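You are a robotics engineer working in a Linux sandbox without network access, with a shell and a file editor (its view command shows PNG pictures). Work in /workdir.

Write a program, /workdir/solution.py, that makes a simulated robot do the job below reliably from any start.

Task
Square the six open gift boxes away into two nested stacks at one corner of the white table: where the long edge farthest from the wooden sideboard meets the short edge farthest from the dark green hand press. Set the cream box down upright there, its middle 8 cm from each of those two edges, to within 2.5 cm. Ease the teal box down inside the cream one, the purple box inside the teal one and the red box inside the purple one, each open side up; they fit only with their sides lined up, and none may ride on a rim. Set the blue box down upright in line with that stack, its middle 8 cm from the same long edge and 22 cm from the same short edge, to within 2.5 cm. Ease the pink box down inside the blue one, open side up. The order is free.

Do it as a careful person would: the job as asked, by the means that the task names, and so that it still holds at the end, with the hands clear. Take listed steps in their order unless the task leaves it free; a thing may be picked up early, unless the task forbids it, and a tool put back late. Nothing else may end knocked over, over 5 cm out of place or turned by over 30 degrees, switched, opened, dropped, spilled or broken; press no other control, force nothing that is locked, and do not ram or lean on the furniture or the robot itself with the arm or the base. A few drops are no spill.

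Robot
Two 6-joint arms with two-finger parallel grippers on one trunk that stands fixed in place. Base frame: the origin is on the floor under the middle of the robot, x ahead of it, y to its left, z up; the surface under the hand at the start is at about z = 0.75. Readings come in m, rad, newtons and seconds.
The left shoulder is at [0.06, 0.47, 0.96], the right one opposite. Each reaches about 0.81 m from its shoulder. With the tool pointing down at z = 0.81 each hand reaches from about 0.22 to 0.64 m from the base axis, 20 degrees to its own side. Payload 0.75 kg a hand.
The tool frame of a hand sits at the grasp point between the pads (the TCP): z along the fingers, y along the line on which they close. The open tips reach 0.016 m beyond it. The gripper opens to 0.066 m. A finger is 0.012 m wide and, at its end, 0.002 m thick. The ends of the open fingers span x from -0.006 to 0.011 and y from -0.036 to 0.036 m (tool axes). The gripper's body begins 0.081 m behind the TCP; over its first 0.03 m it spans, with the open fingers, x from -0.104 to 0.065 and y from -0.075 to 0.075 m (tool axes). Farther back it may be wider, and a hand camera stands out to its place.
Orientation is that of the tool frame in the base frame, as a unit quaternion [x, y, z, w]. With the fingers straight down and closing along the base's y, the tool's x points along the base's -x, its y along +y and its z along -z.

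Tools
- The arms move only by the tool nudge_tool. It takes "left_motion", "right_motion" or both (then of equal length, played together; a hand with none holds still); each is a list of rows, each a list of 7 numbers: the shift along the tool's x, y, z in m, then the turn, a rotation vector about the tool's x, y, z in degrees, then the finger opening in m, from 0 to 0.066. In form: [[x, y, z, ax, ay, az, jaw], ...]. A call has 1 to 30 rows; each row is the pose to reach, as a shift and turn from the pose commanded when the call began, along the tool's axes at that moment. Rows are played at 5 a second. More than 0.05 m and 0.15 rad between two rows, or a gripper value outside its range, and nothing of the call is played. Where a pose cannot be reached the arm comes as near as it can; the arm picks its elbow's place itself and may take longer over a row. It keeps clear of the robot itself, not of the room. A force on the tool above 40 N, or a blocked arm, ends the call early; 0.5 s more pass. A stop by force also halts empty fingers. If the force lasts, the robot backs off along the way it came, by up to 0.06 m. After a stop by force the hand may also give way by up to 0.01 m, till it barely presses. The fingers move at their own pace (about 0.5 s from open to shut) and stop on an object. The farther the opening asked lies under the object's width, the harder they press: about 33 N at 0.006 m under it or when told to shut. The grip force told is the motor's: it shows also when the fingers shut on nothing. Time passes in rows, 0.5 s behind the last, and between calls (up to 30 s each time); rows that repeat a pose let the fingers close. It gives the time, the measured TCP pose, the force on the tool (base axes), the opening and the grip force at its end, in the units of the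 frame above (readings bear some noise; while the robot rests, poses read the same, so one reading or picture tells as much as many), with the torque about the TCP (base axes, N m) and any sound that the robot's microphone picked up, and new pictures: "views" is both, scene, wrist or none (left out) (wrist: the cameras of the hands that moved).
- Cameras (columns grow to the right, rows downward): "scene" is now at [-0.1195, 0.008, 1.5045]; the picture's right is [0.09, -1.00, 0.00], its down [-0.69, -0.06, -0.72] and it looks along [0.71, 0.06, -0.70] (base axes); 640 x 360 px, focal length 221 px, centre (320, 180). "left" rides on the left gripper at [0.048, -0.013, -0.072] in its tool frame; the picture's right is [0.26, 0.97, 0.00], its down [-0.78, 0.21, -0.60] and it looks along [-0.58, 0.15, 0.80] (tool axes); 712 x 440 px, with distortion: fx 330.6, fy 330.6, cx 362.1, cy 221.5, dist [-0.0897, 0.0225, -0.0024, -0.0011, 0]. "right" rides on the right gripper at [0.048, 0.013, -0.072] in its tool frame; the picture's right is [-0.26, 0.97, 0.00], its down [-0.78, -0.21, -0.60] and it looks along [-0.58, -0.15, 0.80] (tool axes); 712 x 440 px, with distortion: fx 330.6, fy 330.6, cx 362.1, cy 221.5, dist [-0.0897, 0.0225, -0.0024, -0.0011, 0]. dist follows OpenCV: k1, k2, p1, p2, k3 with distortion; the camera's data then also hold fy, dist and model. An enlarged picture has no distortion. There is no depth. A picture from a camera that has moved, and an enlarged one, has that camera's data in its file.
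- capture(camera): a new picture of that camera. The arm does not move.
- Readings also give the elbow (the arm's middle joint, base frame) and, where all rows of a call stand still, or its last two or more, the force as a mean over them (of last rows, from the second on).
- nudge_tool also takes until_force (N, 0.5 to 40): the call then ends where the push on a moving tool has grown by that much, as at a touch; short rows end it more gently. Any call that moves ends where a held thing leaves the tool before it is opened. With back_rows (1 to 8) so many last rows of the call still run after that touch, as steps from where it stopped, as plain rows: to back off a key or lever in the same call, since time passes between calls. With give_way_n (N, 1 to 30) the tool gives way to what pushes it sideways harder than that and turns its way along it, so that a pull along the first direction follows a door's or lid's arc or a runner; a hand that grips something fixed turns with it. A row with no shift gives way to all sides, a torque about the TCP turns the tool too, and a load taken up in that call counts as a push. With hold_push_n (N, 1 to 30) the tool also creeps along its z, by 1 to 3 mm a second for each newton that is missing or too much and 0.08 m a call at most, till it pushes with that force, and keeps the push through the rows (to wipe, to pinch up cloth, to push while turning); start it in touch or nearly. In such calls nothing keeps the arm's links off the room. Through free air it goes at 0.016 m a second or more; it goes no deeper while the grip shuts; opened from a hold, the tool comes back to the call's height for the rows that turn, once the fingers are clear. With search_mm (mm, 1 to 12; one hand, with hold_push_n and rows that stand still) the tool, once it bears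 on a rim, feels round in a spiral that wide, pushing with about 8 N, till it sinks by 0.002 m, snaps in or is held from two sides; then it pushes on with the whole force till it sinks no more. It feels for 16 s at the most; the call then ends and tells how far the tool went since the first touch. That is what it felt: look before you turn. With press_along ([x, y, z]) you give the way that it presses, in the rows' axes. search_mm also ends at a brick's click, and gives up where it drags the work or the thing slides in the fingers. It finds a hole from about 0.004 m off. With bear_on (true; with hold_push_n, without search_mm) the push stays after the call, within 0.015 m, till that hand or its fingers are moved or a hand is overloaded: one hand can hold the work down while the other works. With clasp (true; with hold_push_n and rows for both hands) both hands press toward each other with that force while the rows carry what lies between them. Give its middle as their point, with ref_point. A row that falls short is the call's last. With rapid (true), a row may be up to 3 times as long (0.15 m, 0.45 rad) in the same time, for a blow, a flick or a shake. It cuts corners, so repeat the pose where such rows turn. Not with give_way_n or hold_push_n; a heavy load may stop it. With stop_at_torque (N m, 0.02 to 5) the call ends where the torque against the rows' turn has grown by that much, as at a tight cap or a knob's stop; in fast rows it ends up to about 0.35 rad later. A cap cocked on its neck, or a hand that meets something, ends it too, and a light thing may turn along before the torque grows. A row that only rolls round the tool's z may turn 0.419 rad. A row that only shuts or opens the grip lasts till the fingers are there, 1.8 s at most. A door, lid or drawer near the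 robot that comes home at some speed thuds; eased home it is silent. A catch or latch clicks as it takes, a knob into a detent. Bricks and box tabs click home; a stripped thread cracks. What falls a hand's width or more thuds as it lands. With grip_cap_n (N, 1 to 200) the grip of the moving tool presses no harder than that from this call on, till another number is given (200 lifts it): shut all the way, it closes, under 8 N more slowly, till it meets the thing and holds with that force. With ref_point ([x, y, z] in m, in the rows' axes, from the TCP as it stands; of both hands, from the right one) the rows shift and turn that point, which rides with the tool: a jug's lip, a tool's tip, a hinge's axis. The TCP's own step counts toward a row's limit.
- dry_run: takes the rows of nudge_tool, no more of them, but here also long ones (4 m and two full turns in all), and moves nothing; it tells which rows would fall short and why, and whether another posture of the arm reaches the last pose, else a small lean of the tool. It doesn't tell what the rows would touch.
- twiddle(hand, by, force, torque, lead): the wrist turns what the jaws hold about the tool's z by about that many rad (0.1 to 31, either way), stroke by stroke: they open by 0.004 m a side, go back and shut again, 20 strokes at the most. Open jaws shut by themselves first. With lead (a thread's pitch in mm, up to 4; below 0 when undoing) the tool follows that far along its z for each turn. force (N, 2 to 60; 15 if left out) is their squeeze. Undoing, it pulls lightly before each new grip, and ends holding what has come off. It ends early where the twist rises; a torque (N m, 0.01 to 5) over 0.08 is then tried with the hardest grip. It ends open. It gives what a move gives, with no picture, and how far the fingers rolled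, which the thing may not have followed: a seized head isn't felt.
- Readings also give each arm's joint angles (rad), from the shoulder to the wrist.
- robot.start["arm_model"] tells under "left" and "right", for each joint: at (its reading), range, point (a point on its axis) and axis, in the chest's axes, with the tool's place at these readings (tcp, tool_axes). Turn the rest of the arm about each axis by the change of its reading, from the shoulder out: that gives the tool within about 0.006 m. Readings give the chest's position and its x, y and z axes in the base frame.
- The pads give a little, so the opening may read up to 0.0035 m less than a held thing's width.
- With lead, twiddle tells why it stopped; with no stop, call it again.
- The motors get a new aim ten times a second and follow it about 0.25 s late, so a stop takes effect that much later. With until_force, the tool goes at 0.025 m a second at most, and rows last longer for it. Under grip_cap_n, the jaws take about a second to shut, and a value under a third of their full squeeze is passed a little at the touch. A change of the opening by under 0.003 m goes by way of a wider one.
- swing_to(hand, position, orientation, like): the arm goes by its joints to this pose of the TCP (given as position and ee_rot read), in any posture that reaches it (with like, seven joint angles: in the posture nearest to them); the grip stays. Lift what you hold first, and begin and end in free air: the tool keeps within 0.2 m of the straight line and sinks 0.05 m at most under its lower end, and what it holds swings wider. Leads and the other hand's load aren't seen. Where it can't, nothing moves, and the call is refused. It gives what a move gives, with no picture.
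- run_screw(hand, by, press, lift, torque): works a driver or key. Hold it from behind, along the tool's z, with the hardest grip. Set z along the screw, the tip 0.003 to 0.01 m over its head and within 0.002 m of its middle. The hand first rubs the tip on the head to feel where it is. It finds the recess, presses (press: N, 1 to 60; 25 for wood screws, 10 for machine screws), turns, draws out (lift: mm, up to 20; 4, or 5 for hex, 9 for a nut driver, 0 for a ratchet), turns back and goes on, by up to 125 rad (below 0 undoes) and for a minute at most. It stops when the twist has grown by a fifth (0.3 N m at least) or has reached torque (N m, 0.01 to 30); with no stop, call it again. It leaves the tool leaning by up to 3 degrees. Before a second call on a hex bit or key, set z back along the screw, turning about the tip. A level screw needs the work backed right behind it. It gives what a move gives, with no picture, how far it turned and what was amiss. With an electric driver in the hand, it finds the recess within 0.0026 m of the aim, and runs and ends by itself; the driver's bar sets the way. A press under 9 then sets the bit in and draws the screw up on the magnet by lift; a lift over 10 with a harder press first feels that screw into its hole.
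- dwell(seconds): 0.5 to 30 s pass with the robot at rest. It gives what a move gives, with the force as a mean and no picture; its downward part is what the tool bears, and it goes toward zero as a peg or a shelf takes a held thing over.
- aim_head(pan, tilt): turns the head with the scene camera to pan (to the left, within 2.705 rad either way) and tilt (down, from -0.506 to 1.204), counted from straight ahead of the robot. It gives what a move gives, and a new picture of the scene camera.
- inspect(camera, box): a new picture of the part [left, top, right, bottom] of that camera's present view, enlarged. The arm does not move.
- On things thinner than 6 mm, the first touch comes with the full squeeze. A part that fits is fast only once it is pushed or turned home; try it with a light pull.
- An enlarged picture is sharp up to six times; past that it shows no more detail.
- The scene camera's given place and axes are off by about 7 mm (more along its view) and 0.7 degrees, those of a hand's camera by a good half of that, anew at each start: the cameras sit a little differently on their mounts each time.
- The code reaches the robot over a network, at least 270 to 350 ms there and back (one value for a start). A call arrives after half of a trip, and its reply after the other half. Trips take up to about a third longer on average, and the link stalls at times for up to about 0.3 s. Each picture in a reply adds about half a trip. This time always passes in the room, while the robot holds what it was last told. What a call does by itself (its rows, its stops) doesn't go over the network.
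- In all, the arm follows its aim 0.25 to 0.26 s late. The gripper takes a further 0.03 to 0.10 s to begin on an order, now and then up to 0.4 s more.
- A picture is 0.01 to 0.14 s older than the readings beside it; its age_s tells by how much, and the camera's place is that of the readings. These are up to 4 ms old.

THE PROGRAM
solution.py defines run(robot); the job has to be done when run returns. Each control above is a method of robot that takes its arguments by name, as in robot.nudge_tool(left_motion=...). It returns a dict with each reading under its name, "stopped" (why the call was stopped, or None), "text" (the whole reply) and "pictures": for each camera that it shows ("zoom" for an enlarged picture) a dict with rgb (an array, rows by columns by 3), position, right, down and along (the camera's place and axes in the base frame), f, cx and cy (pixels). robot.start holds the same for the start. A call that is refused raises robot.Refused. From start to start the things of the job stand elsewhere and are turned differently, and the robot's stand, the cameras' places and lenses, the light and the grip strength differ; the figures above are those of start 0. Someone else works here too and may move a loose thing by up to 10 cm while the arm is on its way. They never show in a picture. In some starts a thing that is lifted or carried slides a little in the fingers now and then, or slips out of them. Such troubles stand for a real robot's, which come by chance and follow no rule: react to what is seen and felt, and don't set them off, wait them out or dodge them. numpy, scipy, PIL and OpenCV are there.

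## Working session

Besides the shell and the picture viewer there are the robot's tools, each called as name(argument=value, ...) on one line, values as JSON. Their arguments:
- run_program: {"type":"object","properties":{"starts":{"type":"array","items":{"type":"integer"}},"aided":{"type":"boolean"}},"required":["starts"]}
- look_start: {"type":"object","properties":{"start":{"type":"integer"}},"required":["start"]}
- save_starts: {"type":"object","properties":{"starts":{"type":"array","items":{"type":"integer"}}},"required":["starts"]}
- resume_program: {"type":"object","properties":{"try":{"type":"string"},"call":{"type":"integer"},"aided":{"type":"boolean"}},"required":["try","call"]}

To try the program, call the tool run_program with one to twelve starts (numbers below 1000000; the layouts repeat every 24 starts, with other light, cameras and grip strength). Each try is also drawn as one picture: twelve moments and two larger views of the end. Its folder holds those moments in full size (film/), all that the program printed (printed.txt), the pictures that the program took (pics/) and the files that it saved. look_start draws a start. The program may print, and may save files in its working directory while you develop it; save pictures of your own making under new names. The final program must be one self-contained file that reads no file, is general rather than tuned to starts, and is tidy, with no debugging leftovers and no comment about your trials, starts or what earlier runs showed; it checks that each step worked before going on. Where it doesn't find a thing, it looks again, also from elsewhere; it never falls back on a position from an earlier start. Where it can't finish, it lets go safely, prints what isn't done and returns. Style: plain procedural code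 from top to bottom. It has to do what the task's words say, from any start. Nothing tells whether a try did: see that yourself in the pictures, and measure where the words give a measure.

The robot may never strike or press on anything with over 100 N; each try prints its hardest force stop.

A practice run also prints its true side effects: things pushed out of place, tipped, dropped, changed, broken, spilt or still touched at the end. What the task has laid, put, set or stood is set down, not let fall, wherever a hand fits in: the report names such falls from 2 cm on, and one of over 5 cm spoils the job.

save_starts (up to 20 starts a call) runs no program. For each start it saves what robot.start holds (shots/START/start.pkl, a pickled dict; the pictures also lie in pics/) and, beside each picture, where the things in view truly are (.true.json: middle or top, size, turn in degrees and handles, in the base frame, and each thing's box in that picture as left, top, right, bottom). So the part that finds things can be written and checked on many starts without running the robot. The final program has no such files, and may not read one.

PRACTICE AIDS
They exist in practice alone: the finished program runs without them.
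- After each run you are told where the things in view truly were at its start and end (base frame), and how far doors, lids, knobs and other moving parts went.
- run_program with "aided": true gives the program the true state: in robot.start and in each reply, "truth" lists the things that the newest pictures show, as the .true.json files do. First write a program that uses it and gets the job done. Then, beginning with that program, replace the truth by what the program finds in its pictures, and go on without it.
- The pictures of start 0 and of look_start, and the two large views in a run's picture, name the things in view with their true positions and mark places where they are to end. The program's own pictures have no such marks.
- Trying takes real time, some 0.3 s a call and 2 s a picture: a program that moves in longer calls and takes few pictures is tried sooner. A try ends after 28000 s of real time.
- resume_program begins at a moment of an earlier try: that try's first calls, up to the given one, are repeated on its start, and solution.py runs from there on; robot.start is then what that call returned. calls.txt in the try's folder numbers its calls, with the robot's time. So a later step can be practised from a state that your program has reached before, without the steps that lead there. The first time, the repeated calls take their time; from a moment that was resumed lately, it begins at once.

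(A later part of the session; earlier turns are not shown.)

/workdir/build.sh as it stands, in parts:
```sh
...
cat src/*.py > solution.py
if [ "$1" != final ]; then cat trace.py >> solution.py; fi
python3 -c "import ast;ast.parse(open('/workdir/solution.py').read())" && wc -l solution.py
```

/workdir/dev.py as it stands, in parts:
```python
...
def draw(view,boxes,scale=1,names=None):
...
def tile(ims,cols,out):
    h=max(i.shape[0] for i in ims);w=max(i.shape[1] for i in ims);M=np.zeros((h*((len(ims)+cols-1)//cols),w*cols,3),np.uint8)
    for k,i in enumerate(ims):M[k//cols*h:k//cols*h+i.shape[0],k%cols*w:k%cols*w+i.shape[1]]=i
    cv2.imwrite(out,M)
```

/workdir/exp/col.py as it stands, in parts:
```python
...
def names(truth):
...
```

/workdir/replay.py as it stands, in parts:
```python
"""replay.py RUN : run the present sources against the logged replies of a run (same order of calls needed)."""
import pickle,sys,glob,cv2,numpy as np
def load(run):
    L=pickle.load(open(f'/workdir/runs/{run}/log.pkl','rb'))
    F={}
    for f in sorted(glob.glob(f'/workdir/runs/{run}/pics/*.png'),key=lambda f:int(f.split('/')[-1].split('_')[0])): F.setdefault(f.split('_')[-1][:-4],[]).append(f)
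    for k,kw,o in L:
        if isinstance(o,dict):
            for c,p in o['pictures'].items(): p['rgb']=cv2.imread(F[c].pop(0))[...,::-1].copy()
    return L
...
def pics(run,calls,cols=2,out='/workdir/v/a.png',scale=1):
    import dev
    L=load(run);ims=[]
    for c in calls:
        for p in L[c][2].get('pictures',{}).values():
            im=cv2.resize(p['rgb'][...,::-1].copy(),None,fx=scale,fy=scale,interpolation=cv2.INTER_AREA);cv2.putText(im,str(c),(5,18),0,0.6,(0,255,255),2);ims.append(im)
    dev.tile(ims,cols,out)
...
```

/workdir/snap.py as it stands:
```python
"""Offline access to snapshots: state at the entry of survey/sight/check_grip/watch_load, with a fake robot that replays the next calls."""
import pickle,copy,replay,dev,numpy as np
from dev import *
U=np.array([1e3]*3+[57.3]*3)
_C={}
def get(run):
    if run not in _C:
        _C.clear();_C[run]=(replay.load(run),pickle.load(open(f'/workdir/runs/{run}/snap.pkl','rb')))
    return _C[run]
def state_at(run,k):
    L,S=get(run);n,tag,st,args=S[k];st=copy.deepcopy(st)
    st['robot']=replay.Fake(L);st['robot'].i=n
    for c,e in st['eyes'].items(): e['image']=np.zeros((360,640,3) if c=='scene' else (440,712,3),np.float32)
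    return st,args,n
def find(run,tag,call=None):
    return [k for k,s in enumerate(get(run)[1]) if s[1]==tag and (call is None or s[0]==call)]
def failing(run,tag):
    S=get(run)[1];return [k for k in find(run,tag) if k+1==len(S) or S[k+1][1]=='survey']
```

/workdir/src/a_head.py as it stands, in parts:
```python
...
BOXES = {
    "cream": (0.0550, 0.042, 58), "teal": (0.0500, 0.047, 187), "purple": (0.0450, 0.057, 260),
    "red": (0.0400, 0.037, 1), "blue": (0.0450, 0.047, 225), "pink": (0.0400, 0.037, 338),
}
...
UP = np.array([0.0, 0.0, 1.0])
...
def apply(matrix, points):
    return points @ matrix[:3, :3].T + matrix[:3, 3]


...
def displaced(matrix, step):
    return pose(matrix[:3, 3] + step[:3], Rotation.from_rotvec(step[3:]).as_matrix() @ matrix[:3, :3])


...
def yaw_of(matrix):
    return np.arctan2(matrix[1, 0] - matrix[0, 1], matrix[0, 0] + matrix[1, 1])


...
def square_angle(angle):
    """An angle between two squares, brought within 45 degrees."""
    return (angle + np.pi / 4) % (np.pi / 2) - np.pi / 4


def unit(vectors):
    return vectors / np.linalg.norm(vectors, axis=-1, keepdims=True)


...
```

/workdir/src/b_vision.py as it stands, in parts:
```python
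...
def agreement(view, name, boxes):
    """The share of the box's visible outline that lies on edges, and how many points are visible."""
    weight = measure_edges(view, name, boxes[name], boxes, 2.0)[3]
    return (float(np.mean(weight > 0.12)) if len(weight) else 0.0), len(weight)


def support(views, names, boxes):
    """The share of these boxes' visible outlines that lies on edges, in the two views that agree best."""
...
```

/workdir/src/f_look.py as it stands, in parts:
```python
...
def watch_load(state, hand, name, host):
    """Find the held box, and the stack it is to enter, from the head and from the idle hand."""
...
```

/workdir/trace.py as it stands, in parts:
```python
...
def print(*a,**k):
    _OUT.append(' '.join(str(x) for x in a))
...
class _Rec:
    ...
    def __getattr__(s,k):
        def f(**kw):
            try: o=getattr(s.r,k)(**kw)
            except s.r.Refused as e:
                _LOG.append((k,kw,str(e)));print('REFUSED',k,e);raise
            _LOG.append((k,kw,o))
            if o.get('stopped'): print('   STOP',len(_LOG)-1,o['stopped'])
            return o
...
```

View /workdir/v/a.png

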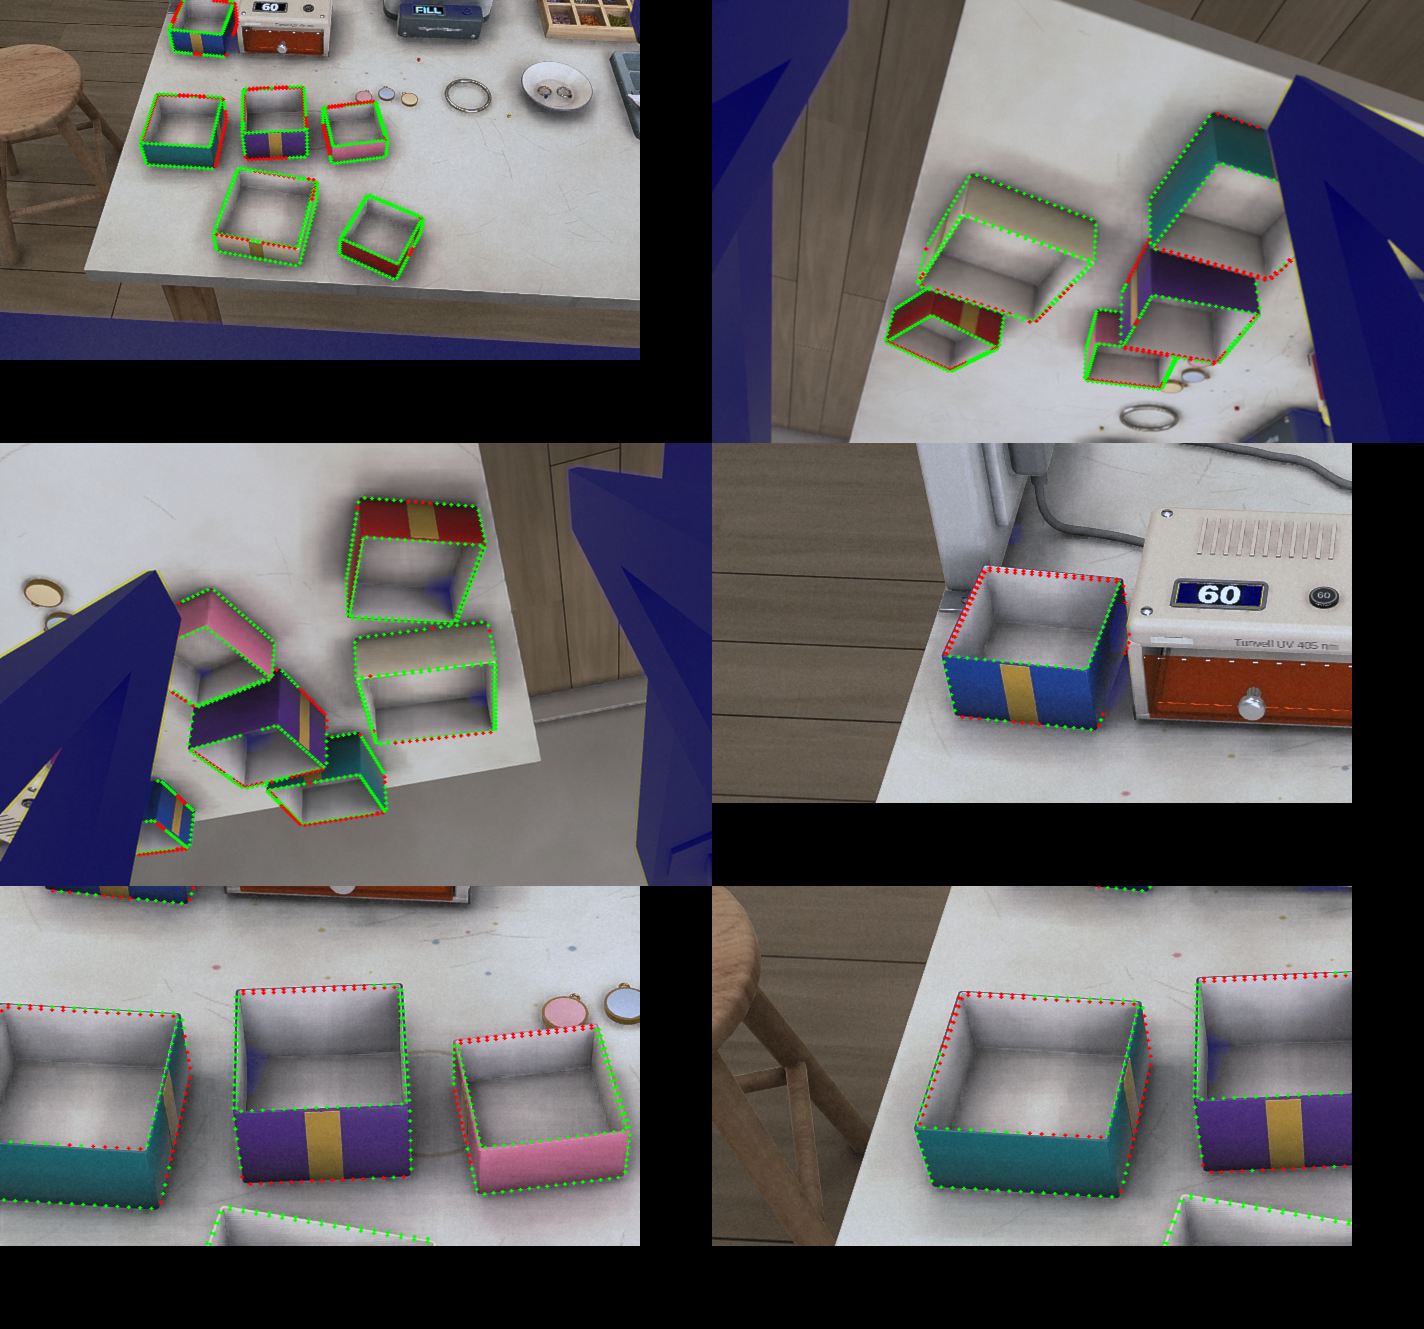

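```bash
cd /workdir; awk '/SHIFT red/{f=1} f{print; n++} n>48{exit}' runs/015_start30/trace.txt | cut -c1-210; echo; awk '/SHIFT purple/{f=1} f{print; n++} n>75{exit}' runs/015_start24/trace.txt | grep -v '^      ' | cut -c1-230
```

```text
#105 SHIFT red -> [354. -50.] right cost 3.1 lean 0 q [ 0.9  0.7  1.5  0.   1.  -0.8] [ 1.   0.7  1.4  0.   1.  -0.5] mount [-2.3 -3.3  1.6] {-1: 1, 1: 1}
#106   sight red 1.00:127 err [ 7.8 12.5 -2.4 -2.2 -1.3  1.4] miss [-1.3  0.2 97.1  0.5 -0.7  0.1]
#107   sight red 0.87:102 err [ 8.1 12.1 -1.7 -2.2 -1.   1.7] miss [ 0.4  0.3 49.1 -0.  -0.   0.5]
#108   sight red 0.80:96 err [ 8.5 12.2 -1.1 -2.1 -0.8  1.9] miss [ 0.5 -0.4 26.1 -0.1  0.5  0.2]
#109   sight red 0.80:89 err [ 8.  12.3 -1.2 -2.2 -0.7  2.1] miss [-0.5 -0.   1.2  0.   0.1  0.1]
#110   grip red 0.75:73 w 2.2 change [ 0.3  0.1 -0.8 -0.7  0.2 -0. ] depth 13.6 wall -1.5
#111   grip red 0.79:70 w 2.2 change [ 0.1  0.  -0.2  0.2  0.   0. ] depth 13.8 wall -1.6
#112   grip red 0.76:72 w 2.2 change [-0.  -0.   0.3 -0.   0.1  0. ] depth 13.5 wall -1.5
#114   watch red 0.92:48/0.94:103 at [353.7 -51.6] z [32.4 32.  31.9 32.4] yaw -0.3 TRUE [0.347, -0.061, 0.801] [0.782, 0.82] tilt 0 err [ 8.6 11.  -1.8 -2.5 -0.6  1.6]
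#117   watch red 0.80:46/1.00:92 at [352.6 -49.7] z [7.1 7.  7.  7.1] yaw 0.3 TRUE [0.346, -0.059, 0.775] [0.757, 0.794] tilt 0 err [ 8.3 11.6 -0.9 -2.5 -0.6  1.6]
#120   watch red 0.92:48/0.95:106 at [353.7 -50.9] z [ 0.2 -0.   0.1  0.3] yaw -0.2 TRUE [0.347, -0.061, 0.768] [0.75, 0.787] tilt 0 err [ 8.2 12.  -1.1 -2.6 -0.7  1.6]
#130 survey t=256 corner [284. 290.] {'teal': 'cream', 'purple': 'teal'} errL [ 1.2  3.7 -3.5 -0.6  0.5  1.5] errR [ 9.  10.6 -5.5 -2.8 -0.5  1.1]
      red [353.2 -51.2 750. ] 0.0 tilt 0.0 0.83:142/0.86:142/0.97:137/0.00:0/0.00:0
      pink [528.1 -47.8 750. ] -39.0 tilt 0.0 0.63:142/0.81:142/0.88:69/0.31:36/0.00:0
      blue [638.7 154.8 750. ] -11.2 tilt 0.0 0.65:142/0.22:45/0.38:88/0.52:142/0.00:0
      purple [361.9 209.7 757. ] 1.3 tilt 0.0 0.78:102/0.75:111/0.71:100/0.00:0/0.57:100
      teal [361.3 209.6 753.5] 0.7 tilt 0.0 0.74:54/0.78:58/0.92:50/0.00:0/0.75:52
      cream [359.3 210.5 750. ] 0.6 tilt 0.0 0.63:142/0.85:115/0.82:118/0.00:0/0.59:140
#130 SHIFT red -> purple left cost 3.2 lean 16 q [1.  0.9 1.1 0.2 0.9 2.5] [0.6 0.4 2.  0.4 0.6 1.8] mount [-3.  -1.2  3. ] {1: 1, -1: 3}
#132   sight red 1.00:111 err [5.7 7.9 0.6 0.3 0.2 1.9] miss [ 3.1 29.2 98.9  0.7 -0.3  0.1]
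#133   sight red 1.00:89 err [5.4 7.6 1.6 0.2 0.2 1.7] miss [-0.7 13.6 51.6  0.2  0.1 -0.3]
#134   sight red 1.00:80 err [5.6 7.6 1.3 0.3 0.2 1.8] miss [-0.3  8.2 27.9  0.   0.1  0.3]
#135   sight red 0.73:78 err [5.1 7.5 2.  0.2 0.3 1.9] miss [ 0.6  0.3  1.7 -0.4  0.2  0.2]
#136   sight red 0.62:76 err [5.5 7.9 1.8 0.5 0.3 1.9] miss [-0.1  0.6  0.   0.1  0.2  0.2]
#137   grip red 0.74:78 w 54.7 change [-0.5 -0.5 -0.  -0.5 -0.2  0.1] depth 17.6 wall -34.8
#138   grip red 0.69:83 w 54.7 change [-0.1  0.   0.1 -0.1 -0.2  0.1] depth 17.5 wall -34.8
#139   grip red 0.69:83 w 54.7 change [-0.  0.  0. -0. -0.  0.] depth 17.5 wall -34.8
#140   grip red 0.59:91 w 54.7 change [ 0.1  0.   0.  -0.1  0.2 -0.1] depth 17.5 wall -34.8
#142   watch red 0.95:61/0.85:89 rel xy [-0.8 -3.9] over rim [27.3 26.5 23.9 24.8] yaw -0.7 host 0.76:29/0.85:46[361.6 210. ] TRUE [-1. -2.] z 24 yaw -1 tilt 1 err [ 2.2  5.5 -1.  -0.1 -1.2  1.8]
#145   watch red 0.95:57/0.84:79 rel xy [ 0.8 -0.6] over rim [13.1 13.8 13.2 12.5] yaw -0.1 host 0.69:16/0.76:33[361.7 210. ] TRUE [1. 0.] z 13 yaw 0 tilt 0 err [ 3.   5.6 -0.8  0.2 -1.5  1.8]
#148   watch red 0.87:52/0.89:75 rel xy [-1.1  0.3] over rim [3.5 3.5 3.9 3.9] yaw -0.2 host 0.85:13/0.81:36[361.7 209.2] TRUE [-1.  1.] z 2 yaw 0 tilt 1 err [ 2.5  5.  -1.2  0.2 -1.2  1.7]
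#151   watch red 0.94:78/0.80:80 rel xy [ 0.5 -0.6] over rim [-3.6 -3.5 -5.  -5.1] yaw 0.2 host 0.89:44/0.85:52[361.3 208.9] TRUE [-1.  0.] z -5 yaw 0 tilt 1 err [ 2.   5.3 -2.1  0.5 -2.4  1.7]
#154   watch red 0.90:41/0.61:66 rel xy [0.8 1.4] over rim [-23.2 -23.1 -23.6 -23.8] yaw -0.3 host 0.93:42/0.85:52[361.3 209. ] TRUE [-1.  2.] z -25 yaw 0 tilt 2 err [ 3.3  5.4 -1.3  0.4 -2.9  1.4]
#166 survey t=336 corner [284. 290.] {'teal': 'cream', 'purple': 'teal'} errL [ 0.6  4.  -4.4 -0.7  0.5  1.8] errR [10.1  8.6 -2.5 -3.  -0.4  1.2]
      pink [530.  -48.3 750. ] -39.2 tilt 0.0 0.78:142/0.83:142/0.89:66/0.00:0/1.00:37
      blue [638.9 154.9 750. ] -11.2 tilt 0.0 0.66:142/0.27:49/0.39:88/0.00:0/0.51:142
      purple [363.1 210.  757. ] 1.3 tilt 0.0 0.78:102/0.76:113/0.69:107/0.55:96/0.00:0
      teal [361.8 209.6 753.5] 1.0 tilt 0.0 0.80:49/0.75:57/0.92:52/0.67:48/0.00:0
      cream [359.8 210.5 750. ] 0.8 tilt 0.0 0.62:142/0.91:116/0.82:115/0.62:141/0.00:0
#176 survey t=354 corner [284. 290.] {'teal': 'cream', 'purple': 'teal'} errL [-2.8  6.5 -4.8 -0.6  0.3  2. ] errR [11.  10.4 -7.8 -2.7 -0.1  1.1]
      pink [530.3 -48.6 750. ] -38.7 tilt 0.0 0.75:142/0.86:142/0.95:128/1.00:42/0.00:0/0.00:0
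      blue [638.4 154.4 750. ] -11.0 tilt 0.0 0.70:142/0.38:45/0.27:45/0.50:141/0.00:0/0.39:100
      purple [362.2 210.1 757. ] 1.3 tilt 0.0 0.67:102/0.75:115/0.64:102/0.00:0/0.53:99/0.00:0
      teal [360.7 209.6 753.5] 0.7 tilt 0.0 0.78:49/0.99:82/0.81:78/0.00:0/0.81:48/0.00:0
      cream [359.8 210.5 750. ] 0.7 tilt 0.0 0.65:142/0.89:139/0.75:142/0.00:0/0.65:141/0.00:0
      red [738.1  75.5 784.9] 24.7 tilt 140.8 0.89:71/0.00:0/0.00:0/0.86:71/0.00:0/0.86:71
Setback: no hand can take the red box
#186 survey t=376 corner [284. 290.] {'teal': 'cream', 'purple': 'teal'} errL [-0.2  4.1 -5.3 -0.7  0.5  1.7] errR [ 4.   6.7  1.7 -3.4 -0.5  0.7]
      pink [530.2 -48.8 750. ] -39.2 tilt 0.0 0.79:142/0.81:142/0.85:67/1.00:40/0.00:0/0.00:0

#73 SHIFT purple -> teal left cost 8.6 lean 32 q [ 0.7  1.   0.9  0.4  0.8 -0.7] [ 0.6  0.4  2.   0.9  0.6 -1.7] mount [1.  1.1 4.4] {-1: 3, 1: 1}
#74   sight purple 0.74:123 err [ 5.8  2.8  1.7 -1.8 -0.6 -0.6] miss [-22.   47.2  85.1  -0.2   1.1   0.4]
#75   sight purple 0.69:106 err [ 5.6  2.7  2.2 -1.9 -0.7 -0.6] miss [-8.4 25.1 42.8 -0.1 -0.2  0. ]
#76   sight purple 0.61:98 err [ 5.7  3.2  2.9 -1.8 -0.7 -0.5] miss [-5.9 14.2 21.3  0.3  0.2 -0.1]
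#77   sight purple 0.51:65 err [ 6.3  3.1  1.3 -2.  -0.5 -0.6] miss [ 0.7 -1.2 -1.  -0.1  0.1 -0.2]
#78   grip purple 0.60:52 w 1.9 change [ 0.7 -0.1  0.4  0.   0.4 -0.4] depth 12.5 wall -1.8
#79   grip purple 0.58:53 w 1.9 change [-0.5  1.5  1.5  0.3 -0.3  0.1] depth 11.0 wall -1.4
#80   grip purple 0.73:45 w 1.9 change [ 0.4 -1.5 -1.4 -0.3 -0.1 -0. ] depth 12.4 wall -1.8
#82   watch purple 0.63:75/0.38:102 rel xy [0.9 1.5] over rim [26.4 27.7 27.4 26.1] yaw -0.0 host 0.69:36/0.64:45[420.2 154.2] TRUE [1. 2.] z 26 yaw 1 tilt 1 err [ 9.   1.2  1.6 -1.7 -1.  -0.4]
#85   watch purple 0.66:59/0.65:88 rel xy [1.  0.2] over rim [10.9 10.8 10.5 10.6] yaw -0.0 host 0.83:12/0.76:25[420.6 154.7] TRUE [1. 2.] z 10 yaw 1 tilt 0 err [ 8.9  0.8  1.2 -1.8 -1.  -0.3]
#88   watch purple 0.66:62/0.28:81 rel xy [-0.3  0.4] over rim [3.3 3.4 3.5 3.3] yaw 0.5 host 0.88:16/0.69:13[420.8 155.3] TRUE [1. 3.] z 2 yaw 2 tilt 0 err [ 9.6  1.   1.5 -1.6 -1.  -0.3]
Setback: the purple box is not seen in the hand
#104 survey t=209 corner [336. 236.] {'teal': 'cream'} errL [ 9.9  1.1 -1.  -1.9 -1.6 -1.1] errR [ 5.3  3.3 -2.4 -0.8 -0.9  0.6]
#104 SHIFT purple -> teal left cost 9.4 lean 32 q [ 0.7  1.   0.9  0.4  0.8 -0.7] [ 0.6  0.4  2.   0.9  0.6 -1.7] mount [1.1 1.1 4.3] {-1: 4, 1: 2}
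#105   sight purple 0.69:124 err [ 6.2  3.3  2.3 -1.9 -0.6 -0.5] miss [-21.8  48.5  84.4  -0.1   1.4   0.4]
#106   sight purple 0.76:104 err [ 5.9  3.6  2.1 -1.9 -0.7 -0.4] miss [-10.3  24.9  41.7   0.3   0.1  -0.1]
#107   sight purple 0.48:95 err [ 6.2  3.8  2.5 -1.7 -0.8 -0.4] miss [-4.9 12.8 21.4  0.1 -0.3  0.2]
#108   sight purple 0.56:66 err [ 5.8  2.8  1.1 -2.  -0.4 -0.7] miss [-0.2 -1.4 -0.9 -0.   0.5 -0.3]
#109   grip purple 0.66:53 w 1.9 change [ 0.7 -0.2  0.1  0.1  0.4 -0.4] depth 12.8 wall -1.8
#110   grip purple 0.49:55 w 1.9 change [-0.5  1.8  8.   2.  -0.2  0. ] depth 4.9 wall -1.4
#111   grip purple 0.71:59 w 1.9 change [-0.1 -0.5  4.1  0.9 -0.4  0.2] depth 1.0 wall -1.4
#113   watch purple 0.67:75/0.84:122 rel xy [ 1.  -0.3] over rim [23.9 23.6 24.5 24.8] yaw 0.2 host 0.78:36/0.91:47[420.3 155.7] TRUE [1. 2.] z 23 yaw 0 tilt 1 err [ 7.8  1.2  4.  -1.9 -0.3 -0.3]
#116   watch purple 0.66:59/0.44:93 rel xy [ 1.8 -0.6] over rim [13.4 13.2 12.5 12.7] yaw -0.5 host 0.79:19/0.70:27[420.3 155.7] TRUE [2. 1.] z 12 yaw 0 tilt 0 err [ 8.2  1.5  3.2 -1.6 -0.5 -0.6]
#119   watch purple 0.69:55/0.70:96 rel xy [-0.1  0.5] over rim [3.4 3.6 3.7 3.5] yaw -0.2 host 0.60:10/0.82:17[420.7 155.8] TRUE [0. 2.] z 2 yaw 0 tilt 0 err [ 8.5  2.   2.6 -1.7 -0.3 -0.3]
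#122   watch purple 0.60:85/0.30:83 rel xy [1.  0.6] over rim [-3.7 -3.1 -3.8 -4.4] yaw 0.1 host 0.87:46/0.83:30[420.5 155.7] TRUE [1. 2.] z -4 yaw 0 tilt 0 err [ 8.7  2.1  3.  -1.4 -0.6 -0.4]
Setback: the purple box is not seen in the hand
#138 survey t=277 corner [336. 236.] {'teal': 'cream'} errL [10.3  1.  -0.6 -2.  -1.8 -1. ] errR [ 4.7  3.6 -3.  -0.8 -1.   0.6]
#138 SHIFT purple -> teal left cost 9.1 lean 32 q [0.7 0.9 1.  0.4 0.7 2.4] [0.6 0.4 2.  0.9 0.6 1.4] mount [1.1 1.1 4.4] {-1: 5, 1: 3}
#140   sight purple 0.91:85 err [ 8.   3.4  2.6 -0.5  0.  -0.3] miss [-20.5  48.5  82.8   1.3   2.1   0.5]
#141   sight purple 0.79:77 err [ 7.3  4.   2.1 -0.7 -0.2 -0.2] miss [-9.9 26.  41.8 -0.  -0.2  0. ]
#142   sight purple 0.75:67 err [ 6.8  3.8  2.  -0.8 -0.4 -0.4] miss [-5.3 13.9 20.1  0.1 -0.1 -0. ]
#143   sight purple 0.84:51 err [ 6.8  4.1  2.4 -1.  -0.3 -0.3] miss [-0.6  0.4 -0.9  0.1  0.1 -0.1]
#144   grip purple 0.69:49 w 1.9 change [ 0.2 -0.4 -0.3  0.3  0.2 -0.1] depth 13.1 wall -1.4
#145   grip purple 0.58:60 w 1.9 change [-0.   0.2  0.4 -0.  -0.   0. ] depth 12.6 wall -1.4
#146   grip purple 0.53:94 w 1.9 change [ 0.1  0.3  5.7  1.9 -0.   0. ] depth 7.2 wall -1.5
#148   watch purple 0.59:85/0.77:121 rel xy [ 3.5 -3.2] over rim [23.3 20.8 19.7 22.3] yaw 1.0 host 0.66:56/0.87:47[420.3 157.5] TRUE [ 3. -1.] z 20 yaw 1 tilt 2 err [ 9.2  2.9  1.  -0.7 -0.9  0.1]
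#151   watch purple 0.64:75/0.36:83 rel xy [-0.9 -0.6] over rim [10.6 10.9 11.3 11. ] yaw -0.4 host 0.63:35/0.75:20[420.3 157.4] TRUE [-1.  0.] z 10 yaw 0 tilt 1 err [ 8.8  2.1  0.7 -0.5 -0.9 -0.4]
#154   watch purple 0.78:60/0.75:89 rel xy [1.2 0.5] over rim [3.7 3.3 3.8 4.2] yaw 0.7 host 0.36:25/0.62:13[420.6 157.6] TRUE [2. 2.] z 3 yaw 1 tilt 1 err [ 8.9  3.  -0.3 -0.7 -0.5  0.1]
#157   watch purple 0.78:60/0.38:80 rel xy [ 1.  -0.8] over rim [4.9 5.2 3.9 3.6] yaw -0.4 host 0.18:22/0.70:10[420.6 159.3] TRUE [0. 2.] z 4 yaw 0 tilt 0 err [ 9.4  3.   0.8 -0.6 -0.9 -0.1]
#160   watch purple 0.66:87/0.40:84 rel xy [1.6 0.5] over rim [-2.8 -2.9 -3.4 -3.3] yaw -0.1 host 0.65:57/0.89:27[420.5 158.2] TRUE [1. 1.] z -4 yaw 0 tilt 0 err [ 9.2  3.6 -0.5 -0.3 -1.  -0.3]
#163   watch purple 0.65:71/0.51:76 rel xy [0.3 0.5] over rim [-21.7 -20.4 -20.4 -21.7] yaw 0.3 host 0.66:61/0.88:42[420.8 157.8] TRUE [1. 0.] z -23 yaw 0 tilt 0 err [ 9.   2.9  0.7  0.4 -0.8  0.2]
#175 survey t=354 corner [336. 236.] {'teal': 'cream', 'purple': 'teal'} errL [11.8  0.4 -2.5 -2.1 -1.7 -1.3] errR [ 5.1  4.1 -3.6 -0.8 -0.9  0.5]
#175 SHIFT red -> [ 406. -104.] right cost 15.4 lean 0 q [ 0.8  0.7  1.5 -0.   1.   0. ] [ 0.9  0.7  1.5  0.   1.  -0.7] mount [ 1.6 -0.  -1.2] {-1: 1, 1: 1}
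#176   sight red 1.00:137 err [ 6.7  7.4  1.6  0.3 -1.2  1. ] miss [ 0.5  2.5 98.9  1.1 -0.3  0.7]
#177   sight red 0.91:112 err [ 6.   8.7  1.7  0.4 -0.5  1.1] miss [ 0.4  0.5 49.1 -0.   0.5  0.2]
#178   sight red 0.94:108 err [ 6.   9.7  2.2 -0.  -0.4  1.2] miss [ 0.6  1.1 25.2 -0.5  0.4  0.1]
#179   sight red 0.85:100 err [ 5.5 10.2  2.3 -0.  -0.7  1.5] miss [-1.   0.1  0.5 -0.  -0.4 -0.3]
#180   grip red 0.82:74 w 1.9 change [-0.3 -0.1 -0.8  0.3 -0.1 -0. ] depth 14.4 wall -1.3
#181   grip red 0.82:74 w 1.9 change [ 0.   0.   0.  -0.1 -0.  -0. ] depth 14.3 wall -1.3
#182   grip red 0.85:73 w 1.9 change [ 0.1 -0.1 -0.5 -0.   0.1 -0. ] depth 14.9 wall -1.4
#184   watch red 0.94:66/0.92:111 at [ 403.8 -107.8] z [31.9 31.7 32.8 32.9] yaw -0.7 TRUE [0.398, -0.112, 0.802] [0.783, 0.821] tilt 1 err [ 4.9  9.6  1.2 -0.5 -0.9  1.1]
#187   watch red 0.90:51/0.99:94 at [ 406.5 -102.1] z [8.1 8.1 8.  8. ] yaw 0.2 TRUE [0.401, -0.106, 0.777] [0.758, 0.796] tilt 0 err [ 4.5 10.4  1.  -0.6 -0.8  1.2]
#190   watch red 0.90:49/0.94:110 at [ 406.8 -103.6] z [ 0.2 -0.2 -0.3  0.2] yaw -0.1 TRUE [0.401, -0.108, 0.769] [0.75, 0.787] tilt 0 err [ 4.9 11.   1.5 -0.5 -0.9  1.3]
#200 survey t=402 corner [336. 236.] {'teal': 'cream', 'purple': 'teal'} errL [12.5  0.4 -2.1 -2.1 -1.6 -1.2] errR [ 5.3  4.6 -2.7 -0.8 -0.8  0.5]
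```

```bash
cd /workdir; cat > t16.py <<'E'
import snap,dev,sys
from snap import *
# watch_load overlays: run call(s) (call = number of the second inspect)
run=sys.argv[1];ims=[];L=get(run)[0]
for call in map(int,sys.argv[2:]):
    k=find(run,'watch_load',call-2)[0];st,args,n=state_at(run,k)
    o=dev.support;keep_=[]
    def sup(views,names,boxes):
        r=o(views,names,boxes);print(call,names,'%.2f'%r,[agreement(v,names[0],boxes) for v in views]);keep_.append((views,dict(boxes)));return r
    dev.support=sup
    try: dev.watch_load(st,*args)
    except Setback as e: print(e)
    dev.support=o
    V,B=keep_[-1]
    ims+=[draw(v,B) for v in V]
tile(ims,2,'v/a.png')
E
python3 t16.py 015_start24 88 91 125
python3 - <<'E'
import replay
replay.pics('015_start30',[163,164,165,166],2,out='v/b.png')
replay.pics('015_start24',[87,88],2,out='v/c.png')
E
```

```text
88 ['purple'] 0.47 [(0.6612903225806451, 62), (0.2839506172839506, 81)]
88 ['purple'] 0.47 [(0.6666666666666666, 63), (0.275, 80)]
88 ['teal', 'cream'] 0.65 [(0.875, 16), (0.6923076923076923, 13)]
91 ['purple'] 0.44 [(0.6666666666666666, 90), (0.2222222222222222, 81)]
91 ['purple'] 0.45 [(0.6888888888888889, 90), (0.20987654320987653, 81)]
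the purple box is not seen in the hand
125 ['purple'] 0.39 [(0.5384615384615384, 65), (0.23943661971830985, 71)]
125 ['purple'] 0.47 [(0.6923076923076923, 65), (0.24285714285714285, 70)]
the purple box is not seen in the hand
```

View /workdir/v/a.png

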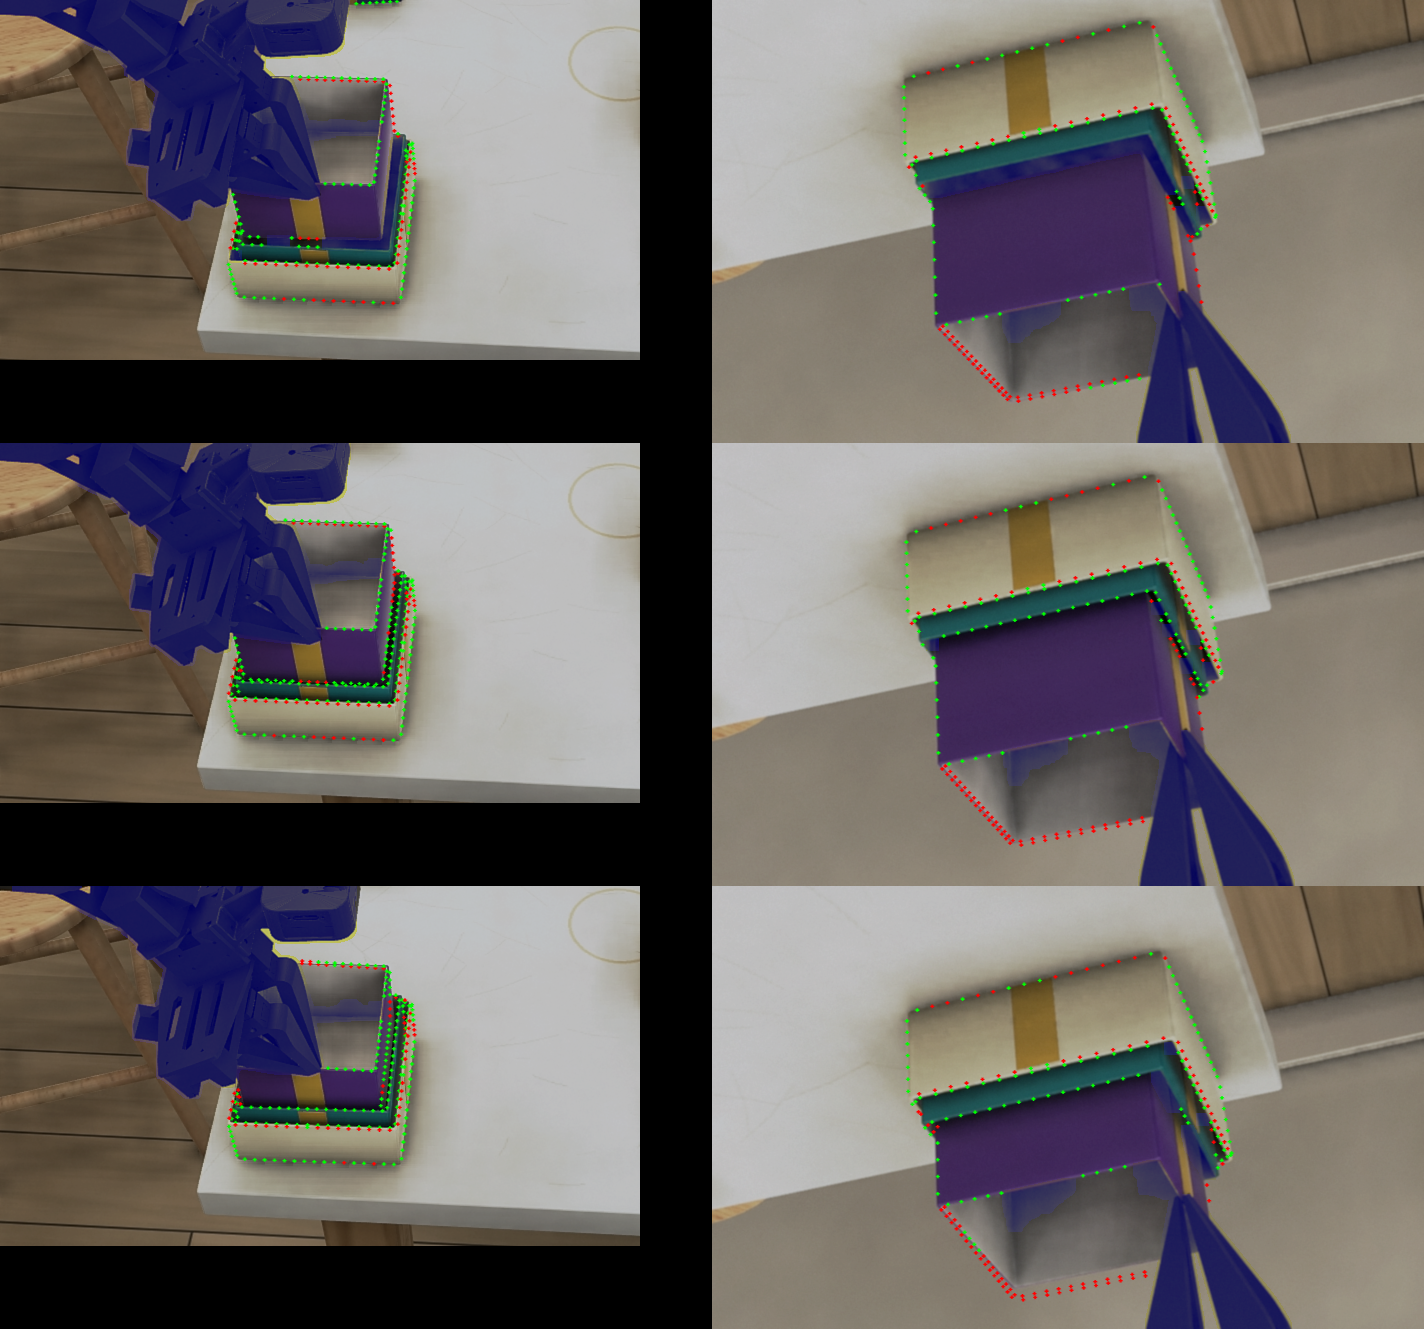

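View /workdir/v/b.png

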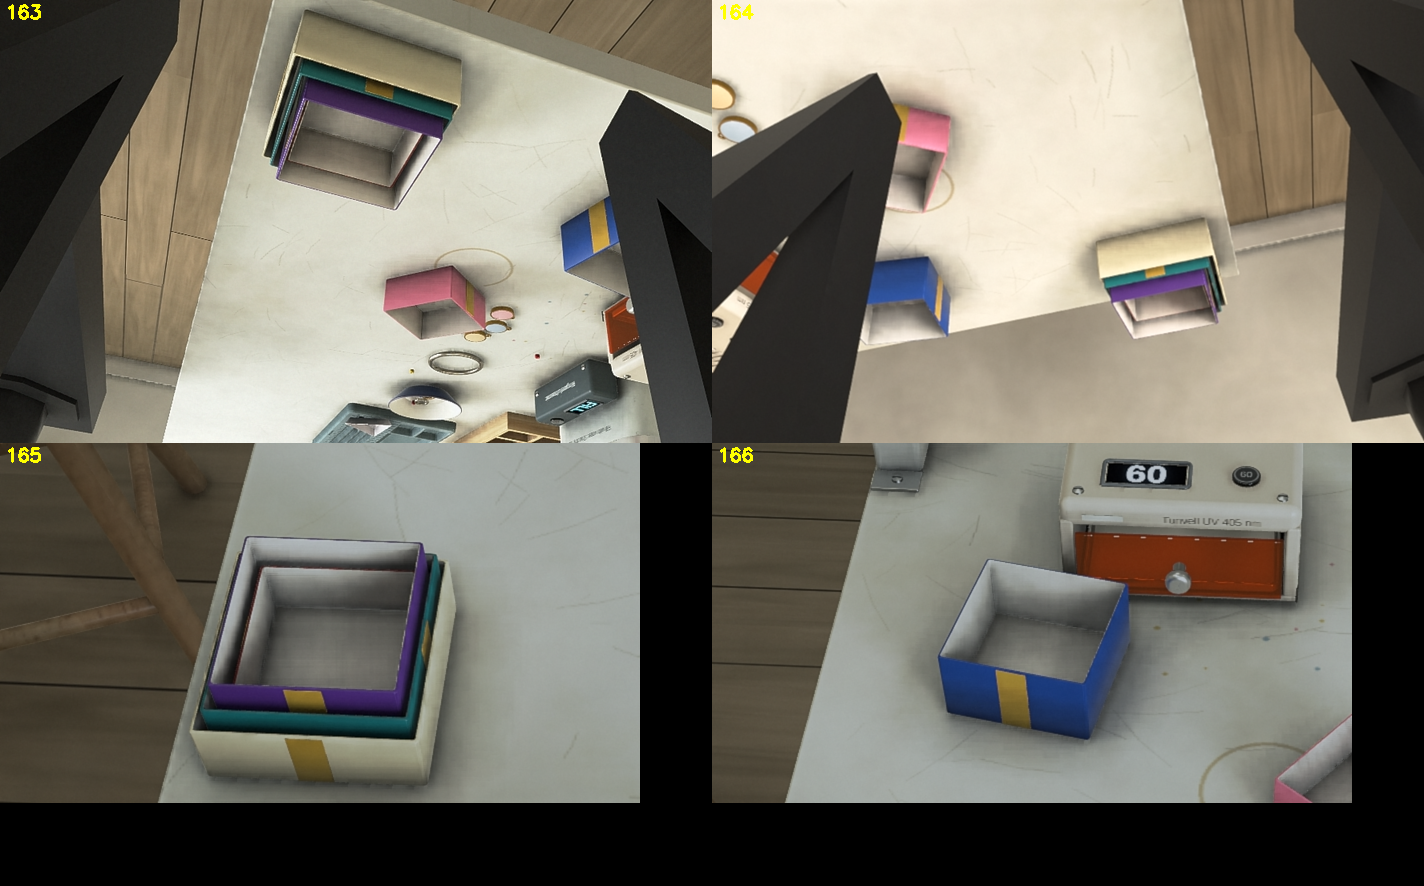

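```bash
cd /workdir; python3 - <<'E'
p='replay.py';s=open(p).read()
s=s.replace('''            for c,p in o['pictures'].items(): p['rgb']=cv2.imread(F[c].pop(0))[...,::-1].copy()''','''            for c,p in list(o['pictures'].items()): o['pictures'][c]=Lazy(p,file=F[c].pop(0))''')
s=s.replace('def load(run):','''class Lazy(dict):
    def __getitem__(s,k): return cv2.imread(s.get('file'))[...,::-1].copy() if k=='rgb' else dict.__getitem__(s,k)
def load(run):''')
open(p,'w').write(s)
p='trace.py';s=open(p).read()
s=s.replace("_LOG.append((k,kw,o))\n","_LOG.append((k,kw,{**o,'pictures':{c:{**p,'rgb':None} for c,p in o.get('pictures',{}).items()}}))\n")
open(p,'w').write(s)
E
cat > bench.py <<'E'
"""bench.py [patch.py] : accuracy and shares of watch_load against the truth; shares of false poses."""
import snap,dev,sys,glob,os,multiprocessing as mp
from snap import *
cv2.setNumThreads(1)
if len(sys.argv)>1 and sys.argv[1]!='-': exec(open(sys.argv[1]).read(),dev.__dict__)
def truth(L,n,name,at):
    key={'cream':'large','teal':'wide','purple':'tall','blue':'medium'}.get(name,'small')+' gift box'
    for i in (n+2,n+1):
        c=[t for t in L[i][2].get('truth',[]) if t['name']==key]
        if c: return min(c,key=lambda t:np.linalg.norm(np.array(t['centre'])-at[:3,3]))
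def one(run):
    L=get(run)[0];R=[];rng=np.random.default_rng(0)
    for k in find(run,'watch_load')[::STEP]:
        st,args,n=state_at(run,k);hand,name,host=args
        if not host: continue
        try: V=dev.watch_load(st,*args)
        except Setback as e: print(run,n+2,e);continue
        B=st['boxes'];a,b=truth(L,n,name,B[name]),truth(L,n,host,B[host])
        if not(a and b): continue
        mid=lambda m:apply(B[m],BOXES[m][1]/2*UP)
        e=(mid(name)-mid(host))-(np.array(a['centre'])-b['centre'])
        y=np.degrees(square_angle(yaw_of(B[name])-yaw_of(B[host])-np.radians(a['yaw']-b['yaw'])))
        F=dict(B);d=unit(rng.normal(size=3))*0.012;F[name]=displaced(B[name],np.r_[d,0,0,0])
        R.append((run,n+2,name,*(e*1e3),y,dev.support(V,[name],B),dev.support(V,[host],B),dev.support(V,[name],F)))
    return R
STEP=int(os.environ.get('STEP',2))
runs=[r.split('/')[1] for r in sorted(glob.glob('runs/%s*/snap.pkl'%os.environ.get('RUNS','01[45]')))]
with mp.Pool(2) as P: R=sum(P.map(one,runs,1),[])
D=np.array([r[3:] for r in R])
for name in ('teal','purple','red','pink'):
    d=D[[r[2]==name for r in R]];print(name,len(d),'mean',d[:,:4].mean(0),'std',d[:,:4].std(0),'max',abs(d[:,:4]).max(0),'share',np.percentile(d[:,4],[0,5,50]),'host',np.percentile(d[:,5],[0,50]),'false',np.percentile(d[:,6],[50,90,100]))
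print('rms xy %.3f'%np.sqrt((D[:,:2]**2).mean()),'over 1.8:',[(r[0][4:],r[1],r[2]) for r in R if max(abs(r[3]),abs(r[4]))>1.8])
E
time python3 bench.py
```

```text
015_start24 125 the purple box is not seen in the hand
teal 35 mean [-0.05 -0.41 -0.13 -0.31] std [0.48 0.65 0.53 0.4 ] max [1.02 2.38 1.42 1.08] share [0.49 0.63 0.87] host [0.65 0.79] false [0.09 0.17 0.26]
purple 62 mean [ 0.08 -0.91 -0.52 -0.19] std [0.55 1.25 0.55 0.53] max [1.42 5.03 1.29 1.59] share [0.47 0.58 0.84] host [0.18 0.9 ] false [0.02 0.05 0.17]
red 46 mean [ 0.22 -0.4  -0.23 -0.15] std [0.58 0.59 0.41 0.51] max [1.69 1.74 1.14 1.67] share [0.72 0.76 0.87] host [0.72 0.91] false [0.06 0.19 0.32]
pink 48 mean [ 0.44  0.47 -1.99  0.07] std [0.54 0.62 1.07 0.52] max [2.26 1.4  3.56 1.68] share [0.73 0.75 0.87] host [0.65 0.87] false [0.13 0.28 0.38]
rms xy 0.870 over 1.8: [('start13', 205, 'pink'), ('start9', 74, 'purple'), ('start20', 92, 'purple'), ('start22', 150, 'purple'), ('start24', 88, 'purple'), ('start24', 113, 'purple'), ('start24', 157, 'purple'), ('start27', 87, 'purple'), ('start27', 93, 'purple'), ('start27', 99, 'purple'), ('start27', 105, 'purple'), ('start27', 111, 'purple'), ('start30', 47, 'teal')]
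real	0m40.466s
user	1m14.928s
sys	0m1.202s
```

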